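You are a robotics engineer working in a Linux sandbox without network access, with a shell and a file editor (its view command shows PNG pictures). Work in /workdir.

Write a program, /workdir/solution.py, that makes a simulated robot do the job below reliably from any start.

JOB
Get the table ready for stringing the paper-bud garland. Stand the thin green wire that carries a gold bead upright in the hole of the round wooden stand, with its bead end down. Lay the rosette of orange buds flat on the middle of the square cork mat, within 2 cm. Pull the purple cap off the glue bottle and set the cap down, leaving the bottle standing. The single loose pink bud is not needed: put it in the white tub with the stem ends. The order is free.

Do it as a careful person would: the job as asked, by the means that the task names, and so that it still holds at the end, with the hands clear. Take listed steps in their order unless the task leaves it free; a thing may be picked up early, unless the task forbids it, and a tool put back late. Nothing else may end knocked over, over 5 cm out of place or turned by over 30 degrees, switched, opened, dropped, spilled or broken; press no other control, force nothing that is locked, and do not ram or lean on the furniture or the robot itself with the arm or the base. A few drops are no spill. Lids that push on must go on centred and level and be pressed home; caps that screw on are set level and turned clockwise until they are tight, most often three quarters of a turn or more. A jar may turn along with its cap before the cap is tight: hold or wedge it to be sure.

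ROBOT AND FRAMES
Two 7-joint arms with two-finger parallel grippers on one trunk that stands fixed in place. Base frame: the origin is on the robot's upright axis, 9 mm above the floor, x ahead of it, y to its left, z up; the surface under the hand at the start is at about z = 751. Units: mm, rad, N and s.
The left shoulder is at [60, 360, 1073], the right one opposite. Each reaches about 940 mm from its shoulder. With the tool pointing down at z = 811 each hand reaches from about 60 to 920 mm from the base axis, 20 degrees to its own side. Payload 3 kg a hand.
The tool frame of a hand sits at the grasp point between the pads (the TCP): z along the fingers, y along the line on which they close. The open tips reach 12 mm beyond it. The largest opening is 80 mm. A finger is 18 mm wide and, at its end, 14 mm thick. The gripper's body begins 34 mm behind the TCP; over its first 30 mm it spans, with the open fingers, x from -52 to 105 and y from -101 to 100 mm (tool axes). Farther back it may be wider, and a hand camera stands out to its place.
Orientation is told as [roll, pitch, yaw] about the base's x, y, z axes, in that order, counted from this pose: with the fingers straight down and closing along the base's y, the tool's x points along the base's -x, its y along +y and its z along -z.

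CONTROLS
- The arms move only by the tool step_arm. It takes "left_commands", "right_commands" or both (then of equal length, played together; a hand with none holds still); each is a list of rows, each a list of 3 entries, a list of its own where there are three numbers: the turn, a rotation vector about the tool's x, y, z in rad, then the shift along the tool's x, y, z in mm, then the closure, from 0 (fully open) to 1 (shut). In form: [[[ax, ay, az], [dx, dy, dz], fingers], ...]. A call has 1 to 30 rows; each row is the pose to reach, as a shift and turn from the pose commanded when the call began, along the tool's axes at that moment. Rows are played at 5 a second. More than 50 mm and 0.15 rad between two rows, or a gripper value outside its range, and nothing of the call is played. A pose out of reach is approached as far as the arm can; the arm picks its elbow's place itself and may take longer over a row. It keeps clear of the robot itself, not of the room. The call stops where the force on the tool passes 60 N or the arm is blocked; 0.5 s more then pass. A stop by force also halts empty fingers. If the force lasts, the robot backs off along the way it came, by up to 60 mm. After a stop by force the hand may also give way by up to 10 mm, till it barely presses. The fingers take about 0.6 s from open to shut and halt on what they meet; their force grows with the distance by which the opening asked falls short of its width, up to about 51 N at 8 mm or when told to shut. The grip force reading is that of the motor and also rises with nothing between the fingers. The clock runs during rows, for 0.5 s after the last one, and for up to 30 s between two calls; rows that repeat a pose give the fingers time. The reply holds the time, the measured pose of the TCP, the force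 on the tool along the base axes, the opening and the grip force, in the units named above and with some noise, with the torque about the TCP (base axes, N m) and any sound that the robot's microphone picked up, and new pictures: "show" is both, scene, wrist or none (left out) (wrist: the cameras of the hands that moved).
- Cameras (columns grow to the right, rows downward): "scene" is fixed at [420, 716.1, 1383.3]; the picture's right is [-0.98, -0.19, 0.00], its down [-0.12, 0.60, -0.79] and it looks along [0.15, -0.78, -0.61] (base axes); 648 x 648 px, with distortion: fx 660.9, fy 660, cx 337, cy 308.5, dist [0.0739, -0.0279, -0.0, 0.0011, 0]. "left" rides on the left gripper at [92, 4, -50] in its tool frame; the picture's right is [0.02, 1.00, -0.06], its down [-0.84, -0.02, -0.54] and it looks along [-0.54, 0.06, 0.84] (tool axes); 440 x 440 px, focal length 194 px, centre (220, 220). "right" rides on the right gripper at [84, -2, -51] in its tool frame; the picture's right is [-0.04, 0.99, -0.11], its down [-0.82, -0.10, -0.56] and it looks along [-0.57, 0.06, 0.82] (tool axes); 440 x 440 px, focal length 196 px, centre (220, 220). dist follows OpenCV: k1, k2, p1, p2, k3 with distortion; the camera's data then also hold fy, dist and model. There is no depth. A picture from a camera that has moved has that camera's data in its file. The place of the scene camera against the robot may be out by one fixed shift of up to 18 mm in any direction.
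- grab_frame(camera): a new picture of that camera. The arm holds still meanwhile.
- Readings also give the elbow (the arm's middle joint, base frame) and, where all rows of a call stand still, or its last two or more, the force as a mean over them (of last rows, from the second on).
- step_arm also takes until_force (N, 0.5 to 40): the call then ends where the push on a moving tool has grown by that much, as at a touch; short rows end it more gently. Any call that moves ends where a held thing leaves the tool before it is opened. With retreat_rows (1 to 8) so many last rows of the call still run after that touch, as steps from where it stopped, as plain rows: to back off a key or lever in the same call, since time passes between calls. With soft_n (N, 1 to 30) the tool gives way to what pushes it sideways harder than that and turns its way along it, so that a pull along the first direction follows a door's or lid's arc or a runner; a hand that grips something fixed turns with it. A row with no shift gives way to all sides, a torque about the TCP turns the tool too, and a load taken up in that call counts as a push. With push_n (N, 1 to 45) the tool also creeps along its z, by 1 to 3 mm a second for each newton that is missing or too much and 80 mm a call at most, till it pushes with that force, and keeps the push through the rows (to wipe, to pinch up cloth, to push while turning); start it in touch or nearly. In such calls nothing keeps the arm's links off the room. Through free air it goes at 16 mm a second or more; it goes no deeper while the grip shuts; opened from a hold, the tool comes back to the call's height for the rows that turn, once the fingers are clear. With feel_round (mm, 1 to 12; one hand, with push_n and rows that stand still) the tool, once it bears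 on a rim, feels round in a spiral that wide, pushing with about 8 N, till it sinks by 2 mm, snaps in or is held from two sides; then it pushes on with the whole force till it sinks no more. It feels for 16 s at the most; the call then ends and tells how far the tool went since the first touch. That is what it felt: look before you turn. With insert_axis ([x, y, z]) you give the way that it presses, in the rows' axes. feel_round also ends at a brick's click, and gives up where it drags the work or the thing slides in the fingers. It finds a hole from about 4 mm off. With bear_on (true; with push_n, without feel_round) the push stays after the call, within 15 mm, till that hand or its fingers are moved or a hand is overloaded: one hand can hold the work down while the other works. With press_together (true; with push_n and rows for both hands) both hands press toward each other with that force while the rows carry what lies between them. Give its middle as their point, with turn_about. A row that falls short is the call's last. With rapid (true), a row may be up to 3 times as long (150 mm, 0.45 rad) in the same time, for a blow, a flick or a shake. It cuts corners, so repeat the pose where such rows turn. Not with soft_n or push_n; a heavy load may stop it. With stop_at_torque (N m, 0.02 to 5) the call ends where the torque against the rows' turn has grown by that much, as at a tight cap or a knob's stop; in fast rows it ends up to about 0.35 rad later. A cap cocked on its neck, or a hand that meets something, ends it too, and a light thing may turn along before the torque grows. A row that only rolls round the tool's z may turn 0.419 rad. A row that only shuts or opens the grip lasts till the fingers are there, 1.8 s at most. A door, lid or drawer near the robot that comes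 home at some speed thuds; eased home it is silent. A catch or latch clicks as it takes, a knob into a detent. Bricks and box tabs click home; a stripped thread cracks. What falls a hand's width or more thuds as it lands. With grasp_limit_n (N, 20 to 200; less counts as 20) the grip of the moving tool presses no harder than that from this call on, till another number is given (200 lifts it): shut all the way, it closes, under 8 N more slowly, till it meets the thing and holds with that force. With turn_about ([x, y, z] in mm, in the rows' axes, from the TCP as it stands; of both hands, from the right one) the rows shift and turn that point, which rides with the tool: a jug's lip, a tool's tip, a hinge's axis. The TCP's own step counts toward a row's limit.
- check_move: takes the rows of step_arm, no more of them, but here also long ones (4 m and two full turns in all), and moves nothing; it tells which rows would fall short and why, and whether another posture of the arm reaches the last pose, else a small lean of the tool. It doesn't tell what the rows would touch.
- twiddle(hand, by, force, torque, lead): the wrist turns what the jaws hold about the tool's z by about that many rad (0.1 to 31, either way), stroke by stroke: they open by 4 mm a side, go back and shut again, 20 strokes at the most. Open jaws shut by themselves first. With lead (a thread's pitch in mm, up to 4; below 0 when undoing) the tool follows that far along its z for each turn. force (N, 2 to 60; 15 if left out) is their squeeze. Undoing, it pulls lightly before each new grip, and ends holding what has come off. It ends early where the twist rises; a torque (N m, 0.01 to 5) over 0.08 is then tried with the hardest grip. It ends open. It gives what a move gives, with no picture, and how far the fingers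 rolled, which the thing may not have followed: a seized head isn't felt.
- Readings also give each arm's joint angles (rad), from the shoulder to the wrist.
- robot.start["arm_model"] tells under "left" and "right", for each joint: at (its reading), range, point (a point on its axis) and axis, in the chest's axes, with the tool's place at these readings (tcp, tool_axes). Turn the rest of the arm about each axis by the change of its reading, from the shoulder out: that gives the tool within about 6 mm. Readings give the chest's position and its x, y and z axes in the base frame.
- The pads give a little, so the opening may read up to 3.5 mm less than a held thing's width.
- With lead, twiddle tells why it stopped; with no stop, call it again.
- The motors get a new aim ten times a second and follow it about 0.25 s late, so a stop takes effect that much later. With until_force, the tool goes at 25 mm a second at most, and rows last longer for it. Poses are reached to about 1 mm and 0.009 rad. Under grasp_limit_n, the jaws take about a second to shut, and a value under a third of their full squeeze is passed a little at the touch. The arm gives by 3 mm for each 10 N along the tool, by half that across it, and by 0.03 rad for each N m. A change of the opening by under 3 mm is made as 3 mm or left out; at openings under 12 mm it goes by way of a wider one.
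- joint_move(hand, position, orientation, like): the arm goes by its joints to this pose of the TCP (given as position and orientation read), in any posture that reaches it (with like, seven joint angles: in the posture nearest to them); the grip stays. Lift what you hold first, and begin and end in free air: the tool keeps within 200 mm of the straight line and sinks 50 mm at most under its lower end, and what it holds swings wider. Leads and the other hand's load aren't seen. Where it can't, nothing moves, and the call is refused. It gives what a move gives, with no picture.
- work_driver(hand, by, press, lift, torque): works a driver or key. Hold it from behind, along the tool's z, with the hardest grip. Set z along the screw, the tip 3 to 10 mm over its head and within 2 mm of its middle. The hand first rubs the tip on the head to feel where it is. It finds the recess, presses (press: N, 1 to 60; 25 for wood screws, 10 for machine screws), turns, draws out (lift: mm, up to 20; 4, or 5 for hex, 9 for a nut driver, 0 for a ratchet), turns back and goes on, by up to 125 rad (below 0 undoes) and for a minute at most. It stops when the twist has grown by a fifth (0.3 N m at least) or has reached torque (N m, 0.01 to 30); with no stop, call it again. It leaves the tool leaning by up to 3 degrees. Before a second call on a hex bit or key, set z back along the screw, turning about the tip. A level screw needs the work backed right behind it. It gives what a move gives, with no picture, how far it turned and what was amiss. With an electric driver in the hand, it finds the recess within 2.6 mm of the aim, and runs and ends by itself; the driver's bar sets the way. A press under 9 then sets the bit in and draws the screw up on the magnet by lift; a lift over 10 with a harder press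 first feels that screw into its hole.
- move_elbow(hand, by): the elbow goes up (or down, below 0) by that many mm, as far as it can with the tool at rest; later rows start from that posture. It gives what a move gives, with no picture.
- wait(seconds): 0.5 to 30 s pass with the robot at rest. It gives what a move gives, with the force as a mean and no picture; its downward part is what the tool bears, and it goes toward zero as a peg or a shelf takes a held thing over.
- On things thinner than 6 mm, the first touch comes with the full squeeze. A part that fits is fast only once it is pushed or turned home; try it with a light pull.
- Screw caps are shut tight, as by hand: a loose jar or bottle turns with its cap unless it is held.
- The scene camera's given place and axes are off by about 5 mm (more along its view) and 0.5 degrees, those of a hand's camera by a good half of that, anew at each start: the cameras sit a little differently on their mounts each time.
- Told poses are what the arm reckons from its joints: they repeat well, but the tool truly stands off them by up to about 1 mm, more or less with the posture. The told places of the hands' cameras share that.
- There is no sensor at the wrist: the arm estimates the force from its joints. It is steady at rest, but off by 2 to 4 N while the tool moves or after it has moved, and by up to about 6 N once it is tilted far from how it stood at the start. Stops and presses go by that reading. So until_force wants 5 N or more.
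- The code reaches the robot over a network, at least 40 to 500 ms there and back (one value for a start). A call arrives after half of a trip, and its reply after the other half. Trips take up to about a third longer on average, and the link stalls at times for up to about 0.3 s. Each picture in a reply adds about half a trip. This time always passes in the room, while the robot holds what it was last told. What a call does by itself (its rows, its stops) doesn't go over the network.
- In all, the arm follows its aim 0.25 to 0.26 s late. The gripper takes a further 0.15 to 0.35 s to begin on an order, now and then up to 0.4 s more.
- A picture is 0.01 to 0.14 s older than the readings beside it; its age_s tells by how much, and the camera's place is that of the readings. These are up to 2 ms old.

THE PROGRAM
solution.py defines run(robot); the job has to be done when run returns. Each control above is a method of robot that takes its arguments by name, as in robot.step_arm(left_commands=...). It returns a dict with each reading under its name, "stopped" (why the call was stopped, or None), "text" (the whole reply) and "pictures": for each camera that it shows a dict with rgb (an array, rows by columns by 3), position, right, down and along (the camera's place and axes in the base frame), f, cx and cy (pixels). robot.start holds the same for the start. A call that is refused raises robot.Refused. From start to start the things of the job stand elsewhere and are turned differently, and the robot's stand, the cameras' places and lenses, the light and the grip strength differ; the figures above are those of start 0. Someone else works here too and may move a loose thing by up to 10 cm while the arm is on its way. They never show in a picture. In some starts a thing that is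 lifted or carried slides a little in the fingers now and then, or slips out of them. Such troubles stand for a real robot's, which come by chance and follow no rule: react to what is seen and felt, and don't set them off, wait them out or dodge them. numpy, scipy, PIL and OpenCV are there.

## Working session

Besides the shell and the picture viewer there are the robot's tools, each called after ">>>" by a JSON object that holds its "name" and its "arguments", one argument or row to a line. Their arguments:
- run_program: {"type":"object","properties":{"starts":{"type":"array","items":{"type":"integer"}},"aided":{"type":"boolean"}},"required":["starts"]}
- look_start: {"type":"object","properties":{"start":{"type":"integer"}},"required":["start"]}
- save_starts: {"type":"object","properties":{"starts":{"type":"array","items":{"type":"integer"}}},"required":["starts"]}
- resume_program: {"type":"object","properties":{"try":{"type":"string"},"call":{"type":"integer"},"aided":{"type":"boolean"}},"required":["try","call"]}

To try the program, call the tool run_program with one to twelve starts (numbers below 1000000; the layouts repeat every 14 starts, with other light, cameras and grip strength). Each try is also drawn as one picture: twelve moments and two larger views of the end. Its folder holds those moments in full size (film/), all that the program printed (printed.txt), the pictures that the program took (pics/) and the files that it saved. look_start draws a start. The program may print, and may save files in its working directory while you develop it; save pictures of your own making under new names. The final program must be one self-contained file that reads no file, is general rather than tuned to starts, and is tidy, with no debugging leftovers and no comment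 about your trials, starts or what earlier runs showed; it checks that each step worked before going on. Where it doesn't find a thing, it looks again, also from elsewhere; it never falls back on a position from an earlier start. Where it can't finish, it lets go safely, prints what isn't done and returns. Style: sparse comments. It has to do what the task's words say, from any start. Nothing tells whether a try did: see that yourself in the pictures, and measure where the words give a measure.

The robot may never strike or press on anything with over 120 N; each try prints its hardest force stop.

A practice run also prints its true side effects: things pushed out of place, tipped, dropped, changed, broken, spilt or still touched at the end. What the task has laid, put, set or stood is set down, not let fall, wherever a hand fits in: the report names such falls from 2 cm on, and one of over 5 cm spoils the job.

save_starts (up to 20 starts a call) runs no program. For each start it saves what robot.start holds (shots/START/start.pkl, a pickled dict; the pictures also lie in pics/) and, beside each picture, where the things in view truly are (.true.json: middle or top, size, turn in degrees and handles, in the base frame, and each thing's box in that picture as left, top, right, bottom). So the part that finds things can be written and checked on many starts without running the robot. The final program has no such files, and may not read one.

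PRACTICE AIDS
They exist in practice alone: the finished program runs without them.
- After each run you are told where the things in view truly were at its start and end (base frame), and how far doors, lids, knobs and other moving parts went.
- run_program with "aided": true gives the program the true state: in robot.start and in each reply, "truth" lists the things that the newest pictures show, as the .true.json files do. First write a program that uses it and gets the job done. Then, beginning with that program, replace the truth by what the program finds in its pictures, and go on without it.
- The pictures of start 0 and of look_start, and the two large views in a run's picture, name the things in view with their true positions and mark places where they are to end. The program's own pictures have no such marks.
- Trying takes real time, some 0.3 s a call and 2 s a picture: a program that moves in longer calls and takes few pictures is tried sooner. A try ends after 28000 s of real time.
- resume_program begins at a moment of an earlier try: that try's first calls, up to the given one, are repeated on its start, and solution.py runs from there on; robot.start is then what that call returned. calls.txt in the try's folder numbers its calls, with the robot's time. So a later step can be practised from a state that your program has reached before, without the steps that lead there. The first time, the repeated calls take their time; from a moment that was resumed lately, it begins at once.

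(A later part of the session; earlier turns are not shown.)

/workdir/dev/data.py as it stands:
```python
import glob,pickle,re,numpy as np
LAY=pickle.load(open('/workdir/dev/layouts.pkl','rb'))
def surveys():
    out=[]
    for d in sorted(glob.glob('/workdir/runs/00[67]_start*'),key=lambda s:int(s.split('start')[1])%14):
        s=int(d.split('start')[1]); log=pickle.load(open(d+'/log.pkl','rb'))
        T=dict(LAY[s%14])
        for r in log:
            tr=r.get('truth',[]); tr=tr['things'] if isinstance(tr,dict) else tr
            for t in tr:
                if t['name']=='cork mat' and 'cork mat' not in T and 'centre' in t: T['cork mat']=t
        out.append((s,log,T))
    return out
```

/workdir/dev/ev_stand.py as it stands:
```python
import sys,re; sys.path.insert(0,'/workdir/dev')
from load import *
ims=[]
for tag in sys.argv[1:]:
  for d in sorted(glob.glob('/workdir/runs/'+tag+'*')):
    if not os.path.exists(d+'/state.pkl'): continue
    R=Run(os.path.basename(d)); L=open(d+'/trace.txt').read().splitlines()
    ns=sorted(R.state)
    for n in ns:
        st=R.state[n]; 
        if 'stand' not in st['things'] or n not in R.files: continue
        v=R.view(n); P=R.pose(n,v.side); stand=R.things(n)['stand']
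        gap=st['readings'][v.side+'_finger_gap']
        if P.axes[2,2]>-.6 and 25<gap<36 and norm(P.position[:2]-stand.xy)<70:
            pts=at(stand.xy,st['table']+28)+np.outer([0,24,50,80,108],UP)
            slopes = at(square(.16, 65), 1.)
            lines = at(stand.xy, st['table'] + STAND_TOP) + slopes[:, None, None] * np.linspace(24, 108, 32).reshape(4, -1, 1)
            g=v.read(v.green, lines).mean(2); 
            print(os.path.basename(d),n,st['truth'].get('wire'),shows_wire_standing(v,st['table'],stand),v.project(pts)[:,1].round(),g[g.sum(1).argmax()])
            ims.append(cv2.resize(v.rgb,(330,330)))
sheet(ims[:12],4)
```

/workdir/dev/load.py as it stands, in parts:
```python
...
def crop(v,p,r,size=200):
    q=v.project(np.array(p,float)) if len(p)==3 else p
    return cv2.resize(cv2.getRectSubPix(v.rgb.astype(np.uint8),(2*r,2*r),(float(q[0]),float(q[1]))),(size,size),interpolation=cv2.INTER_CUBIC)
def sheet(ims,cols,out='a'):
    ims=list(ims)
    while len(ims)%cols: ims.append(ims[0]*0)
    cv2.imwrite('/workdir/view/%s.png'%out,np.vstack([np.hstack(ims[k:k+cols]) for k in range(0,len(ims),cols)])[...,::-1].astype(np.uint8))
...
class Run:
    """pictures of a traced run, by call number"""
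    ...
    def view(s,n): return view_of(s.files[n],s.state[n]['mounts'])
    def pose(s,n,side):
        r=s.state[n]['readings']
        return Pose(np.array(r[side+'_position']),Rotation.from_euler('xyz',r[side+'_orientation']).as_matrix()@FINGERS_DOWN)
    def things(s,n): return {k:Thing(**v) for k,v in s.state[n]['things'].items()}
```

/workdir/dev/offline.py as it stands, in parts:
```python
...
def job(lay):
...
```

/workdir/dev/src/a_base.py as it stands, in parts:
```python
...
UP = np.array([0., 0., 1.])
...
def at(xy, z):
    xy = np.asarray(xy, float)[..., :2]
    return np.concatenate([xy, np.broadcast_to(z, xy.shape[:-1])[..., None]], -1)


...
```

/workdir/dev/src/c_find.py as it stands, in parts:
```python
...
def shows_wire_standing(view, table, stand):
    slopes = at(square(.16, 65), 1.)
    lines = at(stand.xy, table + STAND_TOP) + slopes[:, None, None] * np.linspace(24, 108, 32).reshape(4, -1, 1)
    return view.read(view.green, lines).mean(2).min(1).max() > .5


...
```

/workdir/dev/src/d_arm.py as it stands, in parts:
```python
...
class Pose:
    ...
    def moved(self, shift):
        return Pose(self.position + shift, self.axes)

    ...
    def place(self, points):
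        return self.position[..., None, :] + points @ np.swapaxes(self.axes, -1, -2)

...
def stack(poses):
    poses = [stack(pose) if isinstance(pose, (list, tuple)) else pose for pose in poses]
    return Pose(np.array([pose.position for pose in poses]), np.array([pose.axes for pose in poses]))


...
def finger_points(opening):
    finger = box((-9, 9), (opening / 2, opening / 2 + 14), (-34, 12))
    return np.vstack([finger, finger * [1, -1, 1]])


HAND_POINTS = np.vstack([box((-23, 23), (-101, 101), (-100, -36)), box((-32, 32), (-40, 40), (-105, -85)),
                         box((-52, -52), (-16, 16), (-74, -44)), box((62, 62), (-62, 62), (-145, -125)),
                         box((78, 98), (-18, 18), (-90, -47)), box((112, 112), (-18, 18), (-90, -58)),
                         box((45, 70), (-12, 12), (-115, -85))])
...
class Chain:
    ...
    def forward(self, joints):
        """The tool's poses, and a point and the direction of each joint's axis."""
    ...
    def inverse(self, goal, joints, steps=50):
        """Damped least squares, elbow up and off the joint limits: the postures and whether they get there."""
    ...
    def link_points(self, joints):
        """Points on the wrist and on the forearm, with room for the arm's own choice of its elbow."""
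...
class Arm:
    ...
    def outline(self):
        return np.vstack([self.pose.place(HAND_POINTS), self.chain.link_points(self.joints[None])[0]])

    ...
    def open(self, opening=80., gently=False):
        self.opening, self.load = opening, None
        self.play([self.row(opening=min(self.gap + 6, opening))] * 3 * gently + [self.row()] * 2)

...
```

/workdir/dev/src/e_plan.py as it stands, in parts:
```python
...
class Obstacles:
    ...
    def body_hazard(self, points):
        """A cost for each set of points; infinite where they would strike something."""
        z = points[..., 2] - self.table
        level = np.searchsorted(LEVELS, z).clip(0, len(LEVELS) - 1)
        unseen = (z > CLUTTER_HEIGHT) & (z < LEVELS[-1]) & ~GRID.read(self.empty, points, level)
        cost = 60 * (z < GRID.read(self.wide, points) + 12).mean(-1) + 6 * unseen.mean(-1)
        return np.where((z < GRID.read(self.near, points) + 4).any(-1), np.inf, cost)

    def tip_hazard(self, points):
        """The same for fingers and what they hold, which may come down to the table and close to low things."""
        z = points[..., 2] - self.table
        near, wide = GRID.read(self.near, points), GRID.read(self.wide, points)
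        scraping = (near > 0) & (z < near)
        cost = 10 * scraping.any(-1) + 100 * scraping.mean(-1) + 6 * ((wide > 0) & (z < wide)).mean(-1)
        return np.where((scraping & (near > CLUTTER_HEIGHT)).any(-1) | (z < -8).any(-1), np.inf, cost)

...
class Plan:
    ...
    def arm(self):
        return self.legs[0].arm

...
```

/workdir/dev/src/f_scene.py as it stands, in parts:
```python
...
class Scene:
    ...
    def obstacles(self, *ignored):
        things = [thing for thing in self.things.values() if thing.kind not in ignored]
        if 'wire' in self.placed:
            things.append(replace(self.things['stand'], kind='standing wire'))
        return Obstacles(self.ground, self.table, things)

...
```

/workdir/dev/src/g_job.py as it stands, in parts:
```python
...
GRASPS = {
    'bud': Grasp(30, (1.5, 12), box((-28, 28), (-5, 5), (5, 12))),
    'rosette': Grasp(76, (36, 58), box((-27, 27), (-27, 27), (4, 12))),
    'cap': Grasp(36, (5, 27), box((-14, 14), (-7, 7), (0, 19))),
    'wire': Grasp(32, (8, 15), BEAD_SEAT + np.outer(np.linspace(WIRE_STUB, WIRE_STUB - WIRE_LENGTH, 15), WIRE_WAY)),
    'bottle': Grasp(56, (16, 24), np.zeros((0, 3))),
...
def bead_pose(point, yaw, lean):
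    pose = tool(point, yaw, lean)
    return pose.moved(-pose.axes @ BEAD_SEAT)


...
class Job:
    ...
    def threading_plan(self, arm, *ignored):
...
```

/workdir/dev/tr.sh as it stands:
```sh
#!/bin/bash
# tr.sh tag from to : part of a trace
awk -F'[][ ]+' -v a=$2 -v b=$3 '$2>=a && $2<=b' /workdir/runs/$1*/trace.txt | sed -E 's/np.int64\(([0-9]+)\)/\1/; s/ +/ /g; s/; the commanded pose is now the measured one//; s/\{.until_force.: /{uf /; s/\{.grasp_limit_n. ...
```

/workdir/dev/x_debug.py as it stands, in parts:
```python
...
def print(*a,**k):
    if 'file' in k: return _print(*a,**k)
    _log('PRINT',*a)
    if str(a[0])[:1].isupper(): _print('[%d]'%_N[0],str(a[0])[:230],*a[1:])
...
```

View /workdir/view/a.png

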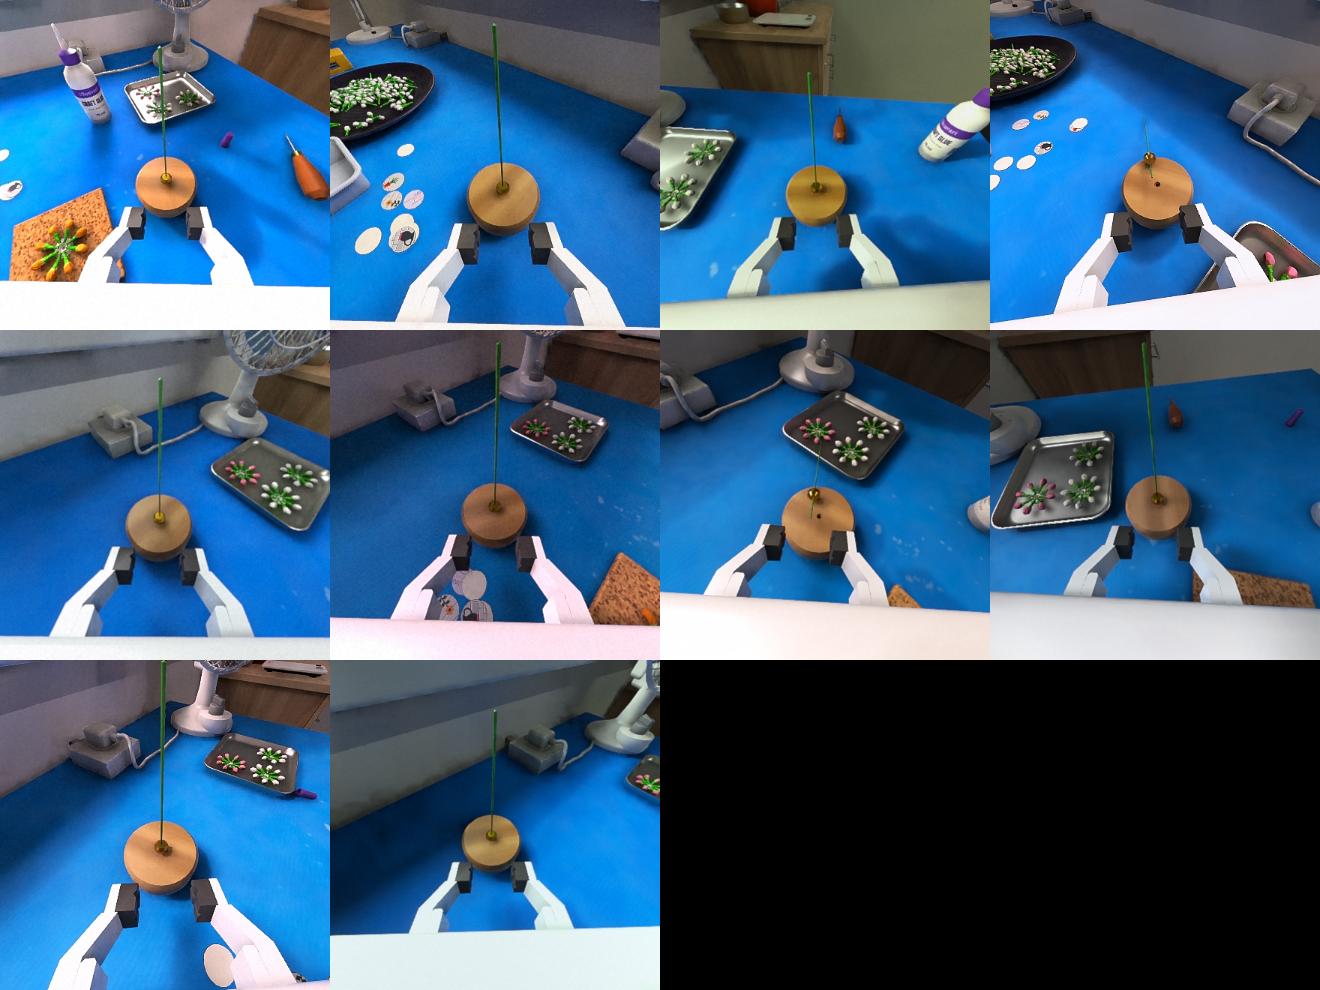

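```bash
cd /workdir && sed -i 's/np.linspace(24, 108, 32)/np.linspace(76, 108, 32)/' dev/src/c_find.py dev/ev_stand.py && sed -i 's/lines).mean(2).min(1).max() > .5/lines).mean(2).min(1).max() > .6/' dev/src/c_find.py && python dev/ev_stand.py 028 030 | cut -c1-130; Q=' ' dev/tr.sh 030_start0 103 113 200; echo; dev/tr.sh 030_start7 84 93 200; echo;  dev/tr.sh 030_start6 84 100 200 | grep -A12 pull_cap
```

```text
028_start13 171 ([517.0, -205.0, 842.0], 63.0, 0) True [242. 229. 208. 168.  97.] [1. 1. 1. 1.]
028_start2 192 ([890.0, -50.0, 841.0], 138.0, 0) True [255. 238. 212. 163.  76.] [0.87 1.   1.   0.97]
028_start9 157 ([605.0, -267.0, 835.0], 0.0, 0) True [253. 240. 219. 183. 123.] [1. 1. 1. 1.]
030_start0 242 ([920.0, -28.0, 773.0], 143.0, 108) False [230. 211. 183. 130.  39.] [0. 0. 0. 0.]
030_start1 145 ([857.0, 16.0, 839.0], 61.0, 0) True [254. 239. 215. 173. 100.] [1. 1. 1. 1.]
030_start18 157 ([861.0, -17.0, 841.0], 47.0, 0) True [240. 224. 200. 153.  63.] [1. 1. 1. 1.]
030_start3 128 ([853.0, -61.0, 788.0], 46.0, 106) False [229. 212. 187. 140.  59.] [0.84 0.84 0.82 0.38]
030_start6 146 ([687.0, -168.0, 829.0], -7.0, 0) True [229. 213. 188. 142.  58.] [1. 1. 1. 1.]
030_start7 212 ([793.0, -49.0, 840.0], 26.0, 0) True [255. 237. 211. 159.  62.] [1. 1. 1. 1.]
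030_start8 134 ([893.0, 59.0, 840.0], 46.0, 0) True [238. 224. 204. 166. 100.] [1. 1. 1. 1.]
103 l 4 {gl 200} [ 581.5 -136.7 813.7] gap 36.4 51.0 F [-0.9 -4.1 -0.1]  
103 >> pull_cap left right
104 r 17 [ 581.7 -156.3 939.8] gap 37.7 0.1 F [-1.1 -2.5 2.2]  
105 r 2 [ 582.4 -155.6 938.6] gap 37.7 0.1 F [-1.4 -2. 2.3]  
106 r 10 {uf 10} [ 581.2 -138.6 873.5] gap 37.7 0.0 F [-0.7 -1.2 2.3]  
107 r 4 {gl 200} [ 581.5 -138.7 873.8] gap 10.8 50.9 F [ 0.9 -1.8 3. ]  
107 truth cap [581.0, -139.0, 867.0] 63.0 0 
107 < cap_rest_plan right ('right', 23.8, 3, [1.3, 0.6, -0.9, 2.6, 0.7, 0.0, 0.6]) (0.3s)
108 r 17 [ 581.3 -139.1 905. ] gap 10.8 51.2 F [-1.2 -0.7 -0.2]  heard: pop
108 truth cap [581.0, -140.0, 898.0] 63.0 0 
110 r 17 [ 538.1 -209.8 888.3] gap 9.0 51.0 F [-1.5 -1. 0.8]  
110 truth cap [534.0, -208.0, 879.0] -10.0 36 inhand [ 1.1 -0.3 10.3]
111 r 17 [ 531.7 -344.3 973. ] gap 0.0 39.1 F [ 1.3 -0.7 0.4]  stopped in row 15 (right hand): the held thing left the tool heard: thud
111 truth cap [583.0, -441.0, 756.0] -144.0 93 inhand [-74.1 -6.2 231.4]
111 PRINT Could not take the cap off the bottle: the right hand stopped in row 15 (right hand): the held thing left the tool.
111 >> recover
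111 < holds right 0.0 (0.0s)
112 r 5 [ 531.8 -344.3 973.1] gap 30.0 0.1 F [ 1.2 -0.8 0.5]  
112 truth cap [583.0, -441.0, 756.0] -143.0 92 
113 r 4 [ 534.1 -333.1 1016.8] gap 30.0 0.1 F [-0.3 0.1 -0.3]  

84 l 4 {gl 200} [ 469.9 -205.3 828.3] gap 35.6 32.8 F [-1.5 0.8 7.8] 
84 >> pull_cap left right
85 r 17 [ 473. -223.4 953.1] gap 36.7 0.0 F [ 1.2 0.1 -0.4] 
85 truth cap [470.0, -207.0, 882.0] 87.0 0 
86 r 2 [ 471.2 -224.2 954.2] gap 36.7 0.1 F [-1.2 -0.6 -0.1] 
87 r 10 {uf 10} [ 469.9 -207.2 887.8] gap 36.7 0.0 F [ 0.9 0.1 -1.2] 
88 r 4 {gl 200} [ 470. -207.3 887.8] gap 10.1 32.6 F [ 1.9 0. -1. ] 
88 truth cap [470.0, -207.0, 882.0] 87.0 1 
88 < cap_rest_plan right ('right', 20.9, 0, [-0.0, 0.4, 0.0, 2.2, -0.0, 1.0, -3.1]) (0.1s)
89 r 17 [ 470.6 -207.4 919.6] gap 10.1 33.3 F [0.5 0.5 0.7] heard: pop
89 truth cap [470.0, -207.0, 913.0] 87.0 1 
91 r 20 [ 516.4 -336.9 947.2] gap 0.0 25.0 F [ 0.7 -0.8 0.6] stopped in row 14 (right hand): the held thing left the tool heard: thud
91 truth cap [669.0, -252.0, 771.0] 104.0 93 inhand [ 197. -103.7 109.5]
91 PRINT Could not take the cap off the bottle: the right hand stopped in row 14 (right hand): the held thing left the tool.
91 >> recover
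91 < holds right 0.0 (0.0s)
92 r 5 [ 516.3 -336.9 947.1] gap 29.9 0.2 F [ 0.4 -0.6 0.6] 
93 r 4 [ 533.6 -339.7 989.1] gap 29.9 0.1 F [0. 0.5 0.8] 

97 >> pull_cap left right
98 r 17 [ 501.4 -157.3 943.4] gap 35.8 0.1 F [-0.3 -2.1 -1.1] 
99 r 2 [ 500.7 -156. 943.4] gap 35.8 0.1 F [ 0.4 -0.8 -0.7] 
100 r 10 {uf 10} [ 499.7 -139.4 876.7] gap 35.8 0.1 F [-0.5 -3.5 1.2] 
```

```bash
cd /workdir && for f in $(grep -l "pull_cap" runs/*/trace.txt); do echo "== $f"; sed -n '/pull_cap/,/< touch_down\|recover/p' $f | grep -E "grasp_limit|truth cap|heard" | sed -E 's/ +/ /g; s/ q \[[^]]*\]//; s/^\[ ?([0-9]+) [0-9]+\]/\1/; s/F \[[^]]*\]//' | grep -E "grasp_limit|inhand|heard" | cut -c1-110; done; python - <<'E'
import json,glob
T=json.load(open(glob.glob('/workdir/shots/0/pics/*scene.true.json')[0]))
T=T['things'] if isinstance(T,dict) else T
for t in T:
    if 'glue' in t['name']: print(t)
E
```

```text
== runs/009_start4/trace.txt
137 r 4 {'grasp_limit_n': 30} [ 642.7 -231.9 888.3] gap 10.5  
138 r 17 [ 642.7 -232.4 920.1] gap 10.5  heard: pop
== runs/011_start4/trace.txt
108 r 4 {'grasp_limit_n': 30} [ 642.3 -230.4 888.3] gap 10.5 21.9  
109 r 17 [ 642.3 -230. 919.9] gap 10.5 22.1  heard: pop
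111 truth cap [721.0, -328.0, 964.0] -2.0 19 inhand [1.7 0.2 5.6]
112 truth cap [780.0, -382.0, 820.0] -56.0 1 inhand [ 2.5 -0.4 6.2]
113 truth cap [779.0, -381.0, 798.0] -56.0 1 inhand [ 2.1 -0.7 5.6]
114 truth cap [786.0, -379.0, 790.0] -56.0 1 inhand [ 1.9 -0.2 6.1]
== runs/011_start5/trace.txt
108 r 4 {'grasp_limit_n': 30} [492.8 -19.3 890.1] gap 9.9 32.3  
109 r 17 [492.3 -19.6 922.4] gap 9.9 32.3  heard: pop
111 truth cap [460.0, -179.0, 821.0] -130.0 0 inhand [2.2 0.3 6. ]
112 truth cap [460.0, -180.0, 799.0] -129.0 0 inhand [ 2.4 -0. 5.7]
113 truth cap [460.0, -180.0, 780.0] -129.0 0 inhand [2.4 0. 5.5]
== runs/011_start7/trace.txt
107 l 4 {'grasp_limit_n': 30} [ 470.7 -207.4 887.7] gap 11.2 32.9  
108 l 17 [ 470.3 -207.4 919.6] gap 11.2 33.2  heard: pop
110 truth cap [380.0, 60.0, 820.0] 17.0 1 inhand [ 2.7 -0.5 4.9]
111 truth cap [380.0, 61.0, 798.0] 17.0 1 inhand [ 2.9 -0.1 5.3]
112 truth cap [380.0, 61.0, 778.0] 17.0 0 inhand [ 2.8 -0.3 5.3]
== runs/011_start9/trace.txt
140 r 4 {'grasp_limit_n': 30} [ 440.5 -297.9 881.6] gap 9.9 31.3  
141 r 17 [ 440.2 -297.8 913.8] gap 9.9 31.0  heard: pop
143 truth cap [669.0, -209.0, 984.0] 63.0 5 inhand [ 3.6 -1.2 5. ]
144 truth cap [761.0, -121.0, 815.0] 46.0 0 inhand [ 3.1 -0.6 4.7]
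145 truth cap [759.0, -121.0, 792.0] 46.0 0 inhand [ 3.4 -0.8 4.7]
146 truth cap [759.0, -121.0, 772.0] 46.0 0 inhand [ 3.4 -0.8 5. ]
== runs/028_start0/trace.txt
231 r 4 {'grasp_limit_n': 30} [ 598.7 -159.6 872.8] gap 11.3 26.7  
259 r 4 {'grasp_limit_n': 200} [ 599.1 -159.6 872.1] gap 11.1 51.2  
260 r 17 [ 599.5 -159.6 904.6] gap 11.1 50.7  heard: pop
== runs/028_start13/trace.txt
111 r 4 {'grasp_limit_n': 30} [ 699.5 -160.2 890.1] gap 10.7 27.1  
112 r 17 [ 699.6 -160.4 922.3] gap 10.7 27.1  heard: pop
114 truth cap [539.0, -320.0, 821.0] -28.0 0 inhand [2.7 0.3 6. ]
115 truth cap [540.0, -320.0, 799.0] -28.0 0 inhand [3.1 0.3 6.3]
116 truth cap [540.0, -320.0, 780.0] -28.0 0 inhand [3.1 0.4 5.7]
== runs/028_start2/trace.txt
109 r 4 {'grasp_limit_n': 30} [ 601.5 -179.1 888.2] gap 10.8 28.0  
110 r 17 [ 601.1 -179.1 920.2] gap 10.8 28.5  heard: pop
112 truth cap [686.0, -310.0, 944.0] 168.0 21 inhand [ 2.5 -0.5 5.6]
113 truth cap [580.0, -340.0, 820.0] 135.0 0 inhand [3.1 0.4 5.5]
114 truth cap [580.0, -340.0, 798.0] 135.0 1 inhand [ 2.8 -0.1 5.4]
115 truth cap [580.0, -340.0, 779.0] 135.0 1 inhand [2.5 0.1 5.2]
== runs/028_start9/trace.txt
97 l 4 {'grasp_limit_n': 30} [521. -76.1 882.4] gap 11.1 26.5  
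98 l 17 [520.5 -76.2 914.2] gap 11.1 25.9  heard: pop
100 truth cap [500.0, 101.0, 813.0] 73.0 0 inhand [ 4. -0.8 5.2]
101 truth cap [500.0, 102.0, 791.0] 72.0 0 inhand [ 4.2 -1. 5.7]
102 truth cap [502.0, 101.0, 772.0] 72.0 0 inhand [4.1 0.3 5.5]
== runs/030_start0/trace.txt
107 r 4 {'grasp_limit_n': 200} [ 581.5 -138.7 873.8] gap 10.8 50.9  
108 r 17 [ 581.3 -139.1 905. ] gap 10.8 51.2  heard: pop
110 truth cap [534.0, -208.0, 879.0] -10.0 36 inhand [ 1.1 -0.3 10.3]
111 r 17 [ 531.7 -344.3 973. ] gap 0.0 39.1  stopped in row 15 (right hand): the held thing left the tool; the
111 truth cap [583.0, -441.0, 756.0] -144.0 93 inhand [-74.1 -6.2 231.4]
== runs/030_start1/trace.txt
100 r 4 {'grasp_limit_n': 200} [ 640.7 -160.4 885.9] gap 10.8 61.4  
101 r 17 [ 640.8 -159.7 918. ] gap 10.8 60.8  heard: pop
103 truth cap [526.0, -211.0, 934.0] -113.0 12 inhand [1.7 0.4 5. ]
104 truth cap [461.0, -280.0, 818.0] -55.0 0 inhand [2.1 0.1 5.1]
105 truth cap [459.0, -281.0, 797.0] -55.0 0 inhand [1.7 0.1 5.4]
106 truth cap [460.0, -280.0, 776.0] -55.0 0 inhand [ 2.8 -0.1 5.4]
== runs/030_start18/trace.txt
89 r 4 {'grasp_limit_n': 200} [ 643.4 -230.2 888.3] gap 10.3 48.9  
90 r 17 [ 643. -230. 919.9] gap 10.3 47.8  heard: pop
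92 truth cap [739.0, -381.0, 820.0] 169.0 0 inhand [ 2. -0.2 5.9]
93 truth cap [739.0, -379.0, 798.0] 169.0 1 inhand [ 2.4 -0.3 5.8]
94 truth cap [740.0, -380.0, 778.0] 169.0 0 inhand [2.6 0.4 6.1]
== runs/030_start3/trace.txt
85 r 4 {'grasp_limit_n': 200} [ 672.4 -163.1 886.1] gap 9.8 41.8  
86 r 17 [ 671.9 -162.7 918.4] gap 9.8 41.7  heard: pop
88 truth cap [556.0, -300.0, 818.0] 118.0 0 inhand [5.9 0.4 4.2]
89 truth cap [557.0, -301.0, 796.0] 118.0 0 inhand [ 6.1 -0.2 3.9]
90 truth cap [558.0, -301.0, 777.0] 118.0 0 inhand [ 4.9 -0.3 3.7]
== runs/030_start5/trace.txt
86 r 4 {'grasp_limit_n': 200} [493.6 -18.9 889.7] gap 9.9 60.0  
87 r 17 [494. -18.8 921.3] gap 9.9 60.3  heard: pop
89 truth cap [460.0, -181.0, 822.0] -84.0 1 inhand [ 3. -0.3 5.2]
90 truth cap [460.0, -180.0, 800.0] -85.0 1 inhand [3.6 0.3 5.5]
91 truth cap [461.0, -180.0, 780.0] -85.0 1 inhand [3. 0.1 5.1]
== runs/030_start6/trace.txt
101 r 4 {'grasp_limit_n': 200} [ 499.5 -139.4 876.7] gap 9.5 58.1  
102 r 17 [ 499.3 -139.1 908.3] gap 9.5 58.0  heard: pop
104 truth cap [461.0, -300.0, 809.0] -1.0 0 inhand [ 3.1 -0.5 5.4]
105 truth cap [461.0, -300.0, 786.0] -1.0 0 inhand [3.9 0.1 5. ]
106 truth cap [461.0, -300.0, 767.0] -1.0 0 inhand [ 4.1 -0.4 4.8]
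== runs/030_start7/trace.txt
88 r 4 {'grasp_limit_n': 200} [ 470. -207.3 887.8] gap 10.1 32.6  
89 r 17 [ 470.6 -207.4 919.6] gap 10.1 33.3  heard: pop
91 r 20 [ 516.4 -336.9 947.2] gap 0.0 25.0  stopped in row 14 (right hand): the held thing left the tool; the 
91 truth cap [669.0, -252.0, 771.0] 104.0 93 inhand [ 197. -103.7 109.5]
== runs/030_start8/trace.txt
89 r 4 {'grasp_limit_n': 200} [ 562. -260.6 887.8] gap 10.9 29.0  
90 r 17 [ 561.6 -259.8 920.1] gap 10.9 28.9  heard: pop
92 truth cap [639.0, -401.0, 819.0] 85.0 0 inhand [1.4 0.3 6.7]
93 truth cap [639.0, -400.0, 797.0] 86.0 0 inhand [ 1.3 -0.1 6.1]
94 truth cap [640.0, -400.0, 778.0] 86.0 0 inhand [ 1.9 -0. 6.2]
{'name': 'glue bottle', 'centre': [809.0, -97.0, 813.0], 'size': [39.0, 39.0, 124.0], 'yaw': 62.0, 'tilt': 0, 'foot_top_z': [751.0, 875.0], 'box': [180, 225, 211, 288]}
{'name': 'glue cap', 'centre': [809.0, -97.0, 867.0], 'size': [13.0, 11.0, 24.0], 'yaw': 62.0, 'tilt': 0, 'foot_top_z': [855.0, 879.0], 'box': [184, 212, 194, 229]}
```

```bash
cd /workdir && python - <<'E'
import sys; sys.path.insert(0,'/workdir/dev')
from load import *
ims=[]
for tag,n in (('030_start0',109),('030_start7',90)):
    R=Run(tag); v=R.view(n); ims.append(cv2.resize(v.rgb,(500,500))); ims.append(crop(v,R.pose(n,'right').position,50,500))
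sheet(ims,2)
E
```

```text
(no output)
```

View /workdir/view/a.png

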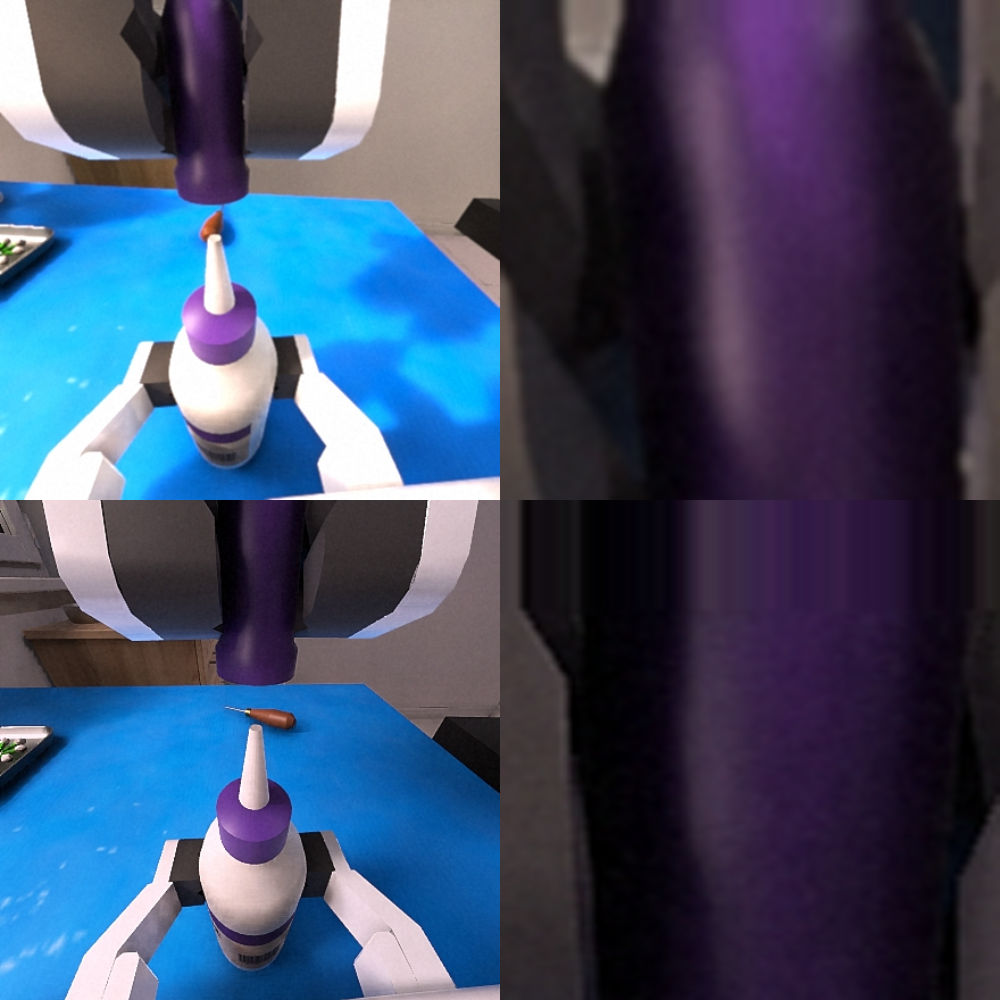

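```bash
cd /workdir && ls runs/030_start0 runs/ | head -80; cat runs/030_start0/printed.txt; grep -ril "tipped" runs/*/*.txt runs/*.txt 2>/dev/null | head; dev/tr.sh 028_start0 258 270 160
```

```text
runs/:
002_start0
003_start4
004_start4
005_start10
006_start0
006_start1
006_start2
006_start3
006_start5
006_start6
006_start7
007_start11
007_start12
007_start13
007_start18
007_start24
007_start8
007_start9
008_start0
008_start12
008_start18
009_start4
010_start4
011_start4
011_start5
011_start7
011_start9
012_start9
013_start9
014_start9
015_start9
016_start9
017_start5
017_start9
018_start5
018_start9
019_start5
019_start9
020_start5
020_start9
021_start9
022_start9
023_start9
024_start9
025_start4
026_start10
026_start4
027_start10
027_start4
028_start0
028_start13
028_start2
028_start9
029_start4
030_start0
030_start1
030_start18
030_start3
030_start5
030_start6
030_start7
030_start8
031_start1

runs/030_start0:
calls.txt
film
film.png
pics
printed.txt
solution.py
state.pkl
trace.txt
[111] Could not take the cap off the bottle: the right hand stopped in row 15 (right hand): the held thing left the tool.
[242] Could not stand the wire in its hole: the wire does not stand.
[283] Could not stand the wire in its hole: the wire is not to be seen.
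[319] Could not stand the wire in its hole: the wire is not to be seen.
[355] Could not stand the wire in its hole: the wire is not to be seen.
[384] Not done: stand the wire in its hole.
258 r 10 {uf 10} [ 599.1 -159.6 872. ] gap 37.7 0.1 F [-0.4 -1.2 1.7] 
259 r 4 {gl 200} [ 599.1 -159.6 872.1] gap 11.1 51.2 F [-0.4 -1.3 1.7] 
259 truth bottle [599.0, -161.0, 813.0] 63.0 0 
259 < cap_rest_plan right ('right', 25.2, 27, [0.9, 0.5, -0.4, 2.4, 2.2, -0.3, -0.9]) (0.2s)
260 r 17 [ 599.5 -159.6 904.6] gap 11.1 50.7 F [-0.5 -1.2 0.3] heard: pop
260 truth bottle [599.0, -161.0, 814.0] 63.0 0 
260 truth cap [599.0, -161.0, 899.0] 63.0 0 
261 truth cap [600.0, -160.0, 899.0] 63.0 0 
261 PRINT Could not take the cap off the bottle: there is no clear way for the right hand.
261 >> recover
262 r 4 [ 599.4 -159.8 929.7] gap 11.1 51.5 F [-0.8 -1.9 0.5] 
262 truth cap [599.0, -160.0, 924.0] 63.0 0 inhand [2.6 0.4 5.1]
263 r 13 [ 612.2 -238.5 926.9] gap 11.1 51.4 F [ 0.4 -1.3 2.2] 
263 truth cap [612.0, -238.0, 921.0] -19.0 11 inhand [3.5 0.1 4.8]
264 r 13 [ 461.3 -319.4 813.8] gap 11.1 50.8 F [ 0.7 -0.4 2.2] 
264 truth cap [461.0, -319.0, 808.0] -78.0 0 inhand [2.9 0. 5. ]
265 r 3 [ 459.2 -320.7 792.9] gap 11.1 51.1 F [2.3 1.1 2. ] 
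265 truth cap [459.0, -320.0, 787.0] -78.0 0 inhand [3.1 0.3 5.1]
266 r 17 {uf 5} [ 459.5 -320.2 768.5] gap 11.1 51.3 F [0.7 0.4 1.9] TOUCH
266 truth cap [459.0, -320.0, 763.0] -78.0 0 inhand [ 2.8 -0.2 4.8]
266 < touch_down right -0.4 (8.4s)
267 r 5 [ 459.7 -320.1 768.5] gap 41.2 0.1 F [0.5 0.4 2. ] 
268 r 4 [ 446.5 -307.3 809.4] gap 41.2 0.0 F [0.8 0.2 1.8] 
269 r 4 [ 445.7 -306.7 901.3] gap 41.2 0.2 F [0.9 1.3 1.1] 
270 l 5 [ 598.7 -157.5 813.4] gap 66.4 0.1 F [-1.4 -3.3 -0.1] 
270 truth bottle [599.0, -161.0, 813.0] 63.0 0 
```

```bash
cd /workdir && cat > solution.py <<'E'
def run(robot):
    z=[0,0,0]
    r=robot.step_arm(right_commands=[[z,z,.7]]*5)
    r=robot.step_arm(right_commands=[[z,[-4,0,-9],.7]]*2)
    r=robot.step_arm(right_commands=[[z,[0,2*k,0],.7] for k in range(1,10)]+[[z,[0,18,0],0]]*4)
    r=robot.step_arm(right_commands=[[z,[0,0,-30*k],0] for k in range(1,5)])
    r=robot.step_arm(left_commands=[[z,z,0]]*5)
    r=robot.step_arm(left_commands=[[z,[0,0,-20*k],0] for k in range(1,5)])
E
```

```text
(no output)
```

>>> {"name": "resume_program", "arguments": {
  "try": "030_start6",
  "call": 106,
  "aided": true
}}

```text
start 6: the program ran to its end; ended at 232 s after 6 calls; force stops 0; side effects: none; picture: runs/032_start6/film.png
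truly, at the start (base frame, mm): garland wire middle [397.0, 49.0, 759.0], turned -74.0 degrees; wire stand middle [686.0, -168.0, 769.0], turned -90.0 degrees; bud rosette middle [448.0, -36.0, 759.0], turned -100.0 degrees; cork mat top [620.0, -48.0, 761.0], turned -107.0 degrees; glue bottle middle [704.0, -327.0, 817.0], turned -87.0 degrees; dyed paper bud middle [526.0, 229.0, 757.0], turned -129.0 degrees; white tub middle [651.0, 140.0, 771.0], turned -83.0 degrees; glue cap middle [704.0, -327.0, 870.0], turned -87.0 degrees; awl middle [644.0, -368.0, 762.0], turned -92.0 degrees; white card disc middle [702.0, 46.0, 755.0], turned -123.0 degrees; cork mat middle [620.0, -48.0, 758.0], turned -104.0 degrees; printed card disc middle [730.0, 103.0, 755.0], turned -76.0 degrees; white card disc middle [709.0, 32.0, 755.0], turned -116.0 degrees; white card disc middle [708.0, 21.0, 756.0], turned -116.0 degrees; printed card disc middle [710.0, 17.0, 757.0], turned -116.0 degrees; white card disc middle [712.0, 20.0, 756.0], turned -116.0 degrees
truly, at the end (base frame, mm): garland wire middle [397.0, 49.0, 759.0], turned -74.0 degrees; wire stand middle [686.0, -168.0, 769.0], turned -90.0 degrees; bud rosette middle [619.0, -48.0, 765.0], turned -120.0 degrees; cork mat top [620.0, -48.0, 761.0], turned -107.0 degrees; glue bottle middle [499.0, -141.0, 817.0], turned -87.0 degrees; dyed paper bud middle [639.0, 132.0, 758.0], turned -142.0 degrees; white tub middle [651.0, 140.0, 771.0], turned -83.0 degrees; glue cap middle [460.0, -310.0, 767.0], turned -1.0 degrees; cork mat middle [620.0, -48.0, 758.0], turned -104.0 degrees; awl middle [643.0, -368.0, 762.0], turned -91.0 degrees; printed card disc middle [710.0, 17.0, 757.0], turned -116.0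 degrees; white card disc middle [708.0, 21.0, 756.0], turned -116.0 degrees; white card disc middle [712.0, 20.0, 756.0], turned -116.0 degrees; white card disc middle [702.0, 46.0, 755.0], turned -123.0 degrees; white card disc middle [709.0, 32.0, 755.0], turned -116.0 degrees; printed card disc middle [730.0, 103.0, 755.0], turned -76.0 degrees
truly, parts that move: desk fan vanes turns from 0 (shut) to 180 (open) degrees: 0 at the start, 0 to 0 on the way, 0 at the end; desk fan speed dial turns from 0 (shut) to 120 (open) degrees: 0 at the start, 0 to 0 on the way, 0 at the end
```

```bash
cd /workdir && cat > solution.py <<'E'
def run(robot):
    z=[0,0,0]
    r=robot.step_arm(right_commands=[[z,[-3,0,-7],1]]*2)
    r=robot.step_arm(right_commands=[[[0,.1*k,0],z,1] for k in range(1,11)])
    print(r['right_orientation'],r['stopped'])
    r=robot.step_arm(right_commands=[[z,z,.6]]*5)
    r=robot.step_arm(right_commands=[[z,[0,0,-30*k],0] for k in range(1,4)])
    r=robot.step_arm(left_commands=[[z,z,0]]*5)
    r=robot.step_arm(left_commands=[[z,[0,0,-20*k],0] for k in range(1,5)])
E
```

```text
(no output)
```

>>> {"name": "resume_program", "arguments": {
  "try": "030_start6",
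  "call": 106,
  "aided": true
}}

```text
start 6: the program ran to its end; ended at 232 s after 6 calls; force stops 0; side effects: glue/cap tipped; picture: runs/033_start6/film.png
truly, at the start (base frame, mm): garland wire middle [397.0, 49.0, 759.0], turned -74.0 degrees; wire stand middle [686.0, -168.0, 769.0], turned -90.0 degrees; bud rosette middle [448.0, -36.0, 759.0], turned -100.0 degrees; cork mat top [620.0, -48.0, 761.0], turned -107.0 degrees; glue bottle middle [704.0, -327.0, 817.0], turned -87.0 degrees; dyed paper bud middle [526.0, 229.0, 757.0], turned -129.0 degrees; white tub middle [651.0, 140.0, 771.0], turned -83.0 degrees; glue cap middle [704.0, -327.0, 870.0], turned -87.0 degrees; awl middle [644.0, -368.0, 762.0], turned -92.0 degrees; white card disc middle [702.0, 46.0, 755.0], turned -123.0 degrees; cork mat middle [620.0, -48.0, 758.0], turned -104.0 degrees; printed card disc middle [730.0, 103.0, 755.0], turned -76.0 degrees; white card disc middle [709.0, 32.0, 755.0], turned -116.0 degrees; white card disc middle [708.0, 21.0, 756.0], turned -116.0 degrees; printed card disc middle [710.0, 17.0, 757.0], turned -116.0 degrees; white card disc middle [712.0, 20.0, 756.0], turned -116.0 degrees
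truly, at the end (base frame, mm): garland wire middle [397.0, 49.0, 759.0], turned -74.0 degrees; wire stand middle [686.0, -168.0, 769.0], turned -90.0 degrees; bud rosette middle [619.0, -48.0, 765.0], turned -120.0 degrees; cork mat top [620.0, -48.0, 761.0], turned -107.0 degrees; glue bottle middle [499.0, -141.0, 817.0], turned -87.0 degrees; dyed paper bud middle [639.0, 132.0, 758.0], turned -142.0 degrees; white tub middle [651.0, 140.0, 771.0], turned -83.0 degrees; glue cap middle [434.0, -286.0, 760.0], turned -113.0 degrees; cork mat middle [620.0, -48.0, 758.0], turned -104.0 degrees; printed card disc middle [710.0, 17.0, 757.0], turned -116.0 degrees; white card disc middle [708.0, 21.0, 756.0], turned -116.0 degrees; white card disc middle [712.0, 20.0, 756.0], turned -116.0 degrees; white card disc middle [702.0, 46.0, 755.0], turned -123.0 degrees; white card disc middle [709.0, 32.0, 755.0], turned -116.0 degrees; awl middle [643.0, -368.0, 762.0], turned -91.0 degrees; printed card disc middle [730.0, 103.0, 755.0], turned -76.0 degrees
[-0.002, 0.562, -3.138] None
```

```bash
cd /workdir; Q=' q&' dev/tr.sh 030_start5 198 204 220 | sed 's/ q q/ q/'; cat > /tmp/t.py <<'E'
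import sys; sys.path.insert(0,'/workdir/dev')
from offline import *
R=Run('030_start5'); n=max(k for k in R.state if k<=201); print(n,{k:(t.xy.round(),round(t.yaw)) for k,t in R.things(n).items()})
E
python /tmp/t.py
```

```text
198 l 5 [442.5 135. 791.3] gap 32.0 0.0 F [ 2.1 -0.1 0.4] q [ 1.4 0.5 -0.7 2.7 0.1 -0.3 0.8] 
199 l 7 {uf 5} [442.7 135. 782.9] gap 32.0 0.1 F [ 1.1 -0.2 2.4] q [ 1.3 0.5 -0.6 2.7 0.1 -0.3 0.8] TOUCH
199 < touch_down left -0.1 (3.7s)
200 l 4 {gl 20} [442.8 134.9 782.9] gap 11.3 20.9 F [ 1.4 -0.4 1.7] q [ 1.3 0.5 -0.6 2.7 0.1 -0.3 0.8] 
201 l 5 [442.7 135.5 830.2] gap 11.3 20.7 F [ 1.7 -0.8 0.5] q [ 1.6 0.4 -0.9 2.8 0.2 -0.2 0.7] 
201 truth wire [402.0, 131.0, 820.0] -85.0 93 inhand [41.4 -0.9 -8. ]
201 < holds left 1.0 (0.0s)
201 < threading_plan left ('left', 16.2, 4, [0.4, 1.0, -0.0, 1.1, 1.1, 1.6, 0.9]) (0.1s)
201 PRINT Could not stand the wire in its hole: there is no clear way for the left hand.
201 >> recover
202 l 4 [442.6 134.9 855.2] gap 11.3 21.0 F [ 1.3 -0.6 -0.1] q [ 1.8 0.3 -1.1 2.8 0.2 -0.1 0.7] 
202 truth wire [402.0, 131.0, 844.0] -85.0 93 inhand [41.7 -0.3 -7. ]
203 l 3 [442.5 134.6 828. ] gap 11.3 21.3 F [ 1.6 -1. 1.2] q [ 1.6 0.4 -0.9 2.8 0.2 -0.2 0.7] 
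203 truth wire [402.0, 131.0, 817.0] -85.0 93 inhand [41.5 -0. -7.2]
204 l 3 [443.2 135.2 807.7] gap 11.3 21.6 F [ 1.5 -0.4 0.7] q [ 1.4 0.5 -0.7 2.7 0.2 -0.2 0.7] 
204 truth wire [402.0, 131.0, 797.0] -85.0 93 inhand [42.1 -0.5 -7.7]
197 {'mat': (array([617.,  85.]), 19), 'tub': (array([649., 269.]), 92), 'stand': (array([590., -84.]), 0), 'bottle': (array([494., -18.]), 0), 'bud': (array([647., 269.]), 31), 'rosette': (array([615.,  85.]), -12), 'cap': (array([ 459., -179.]), -178), 'wire': (array([443., 135.]), 5)}
```

```bash
cd /workdir && cat > /tmp/t.py <<'E'
import sys; sys.path.insert(0,'/workdir/dev')
from offline import *
R=Run('030_start5'); j=job(5); j.things.update(R.things(197)); j.things.pop('wire'); arm=j.arms[0]
print(arm.chain.low,arm.chain.high)
P=bead_pose(at((443,135),j.table+6),5,25).raised(47); q=arm.chain.inverse(stack([P]),np.array([[1.6,.4,-.9,2.8,.2,-.2,.7]]),9)[0][0]
j.link.readings['left_joint angles']=q
p=j.threading_plan(arm); print(q,p.starts[0]); ob=j.scene.obstacles(); tips=np.vstack([finger_points(11),GRASPS['wire'].points])
chain=arm.chain; ends=np.array([q,p.starts[0]]); poses=chain.forward(ends)[0]; raised=ends; nb=cKDTree(j.arms[1].outline())
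for height in 62+np.array([0, 30, 60, 90, 120, 160, 220, 300]):
    lift = np.maximum(ob.table + height - poses.position[:, 2], 0)
    higher, reached = chain.inverse(poses.moved(np.outer(lift, UP)), raised, 25)
    raised = np.where((reached & (lift > 0))[:, None], higher, raised)
    stops = [ends[0], *raised, ends[1]]
    joints = np.vstack([np.linspace(a, b, int(abs(a - b).max() / .03) + 2) for a, b in zip(stops, stops[1:])])
    path = chain.forward(joints)[0]
    f=lambda x:np.flatnonzero(x)[[0,-1]] if x.any() else '-'
    body=np.concatenate([path.place(HAND_POINTS), chain.link_points(joints)], 1)
    print(height,reached,len(joints),'hand',f(np.isinf(ob.body_hazard(path.place(HAND_POINTS)))),'links',f(np.isinf(ob.body_hazard(chain.link_points(joints)))),'tips',f(ob.tip_hazard(path.place(tips))>=10),nb.query(body)[0].min(), path.place(tips)[...,2].min()-j.table)
E
python /tmp/t.py
```

```text
[-2.86 -1.73 -2.86  0.1  -2.86 -0.58 -3.65] [2.86 1.73 2.86 3.04 2.86 3.12 2.08]
[ 1.59  0.4  -0.87  2.75  0.19 -0.17  0.7 ] [ 0.36  1.05 -0.01  1.15  1.08  1.58  0.88]
62 [ True  True] 75 hand [20 55] links [38 41] tips [33 65] 268.3971744120561 -31.794823991192175
92 [ True  True] 80 hand [26 67] links [40 49] tips [41 70] 239.8436018190097 -15.563135127215332
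122 [ True  True] 91 hand [35 77] links [53 58] tips [44 78] 219.94310227544318 -7.4264437066657365
152 [ True  True] 104 hand [44 90] links [58 75] tips [52 87] 218.44284370703576 -16.379670829944644
182 [ True  True] 112 hand [47 96] links [58 83] tips [62 93] 234.57156112463866 -42.813326110360435
222 [ True  True] 117 hand [50 98] links [64 82] tips [63 93] 234.26704821535154 -59.633607760317204
282 [ True  True] 124 hand [62 99] links - tips [72 97] 214.44742097728897 -44.132562973364884
362 [ True  True] 133 hand [80 95] links - tips [ 83 100] 187.06974812603545 11.612217222528898
```

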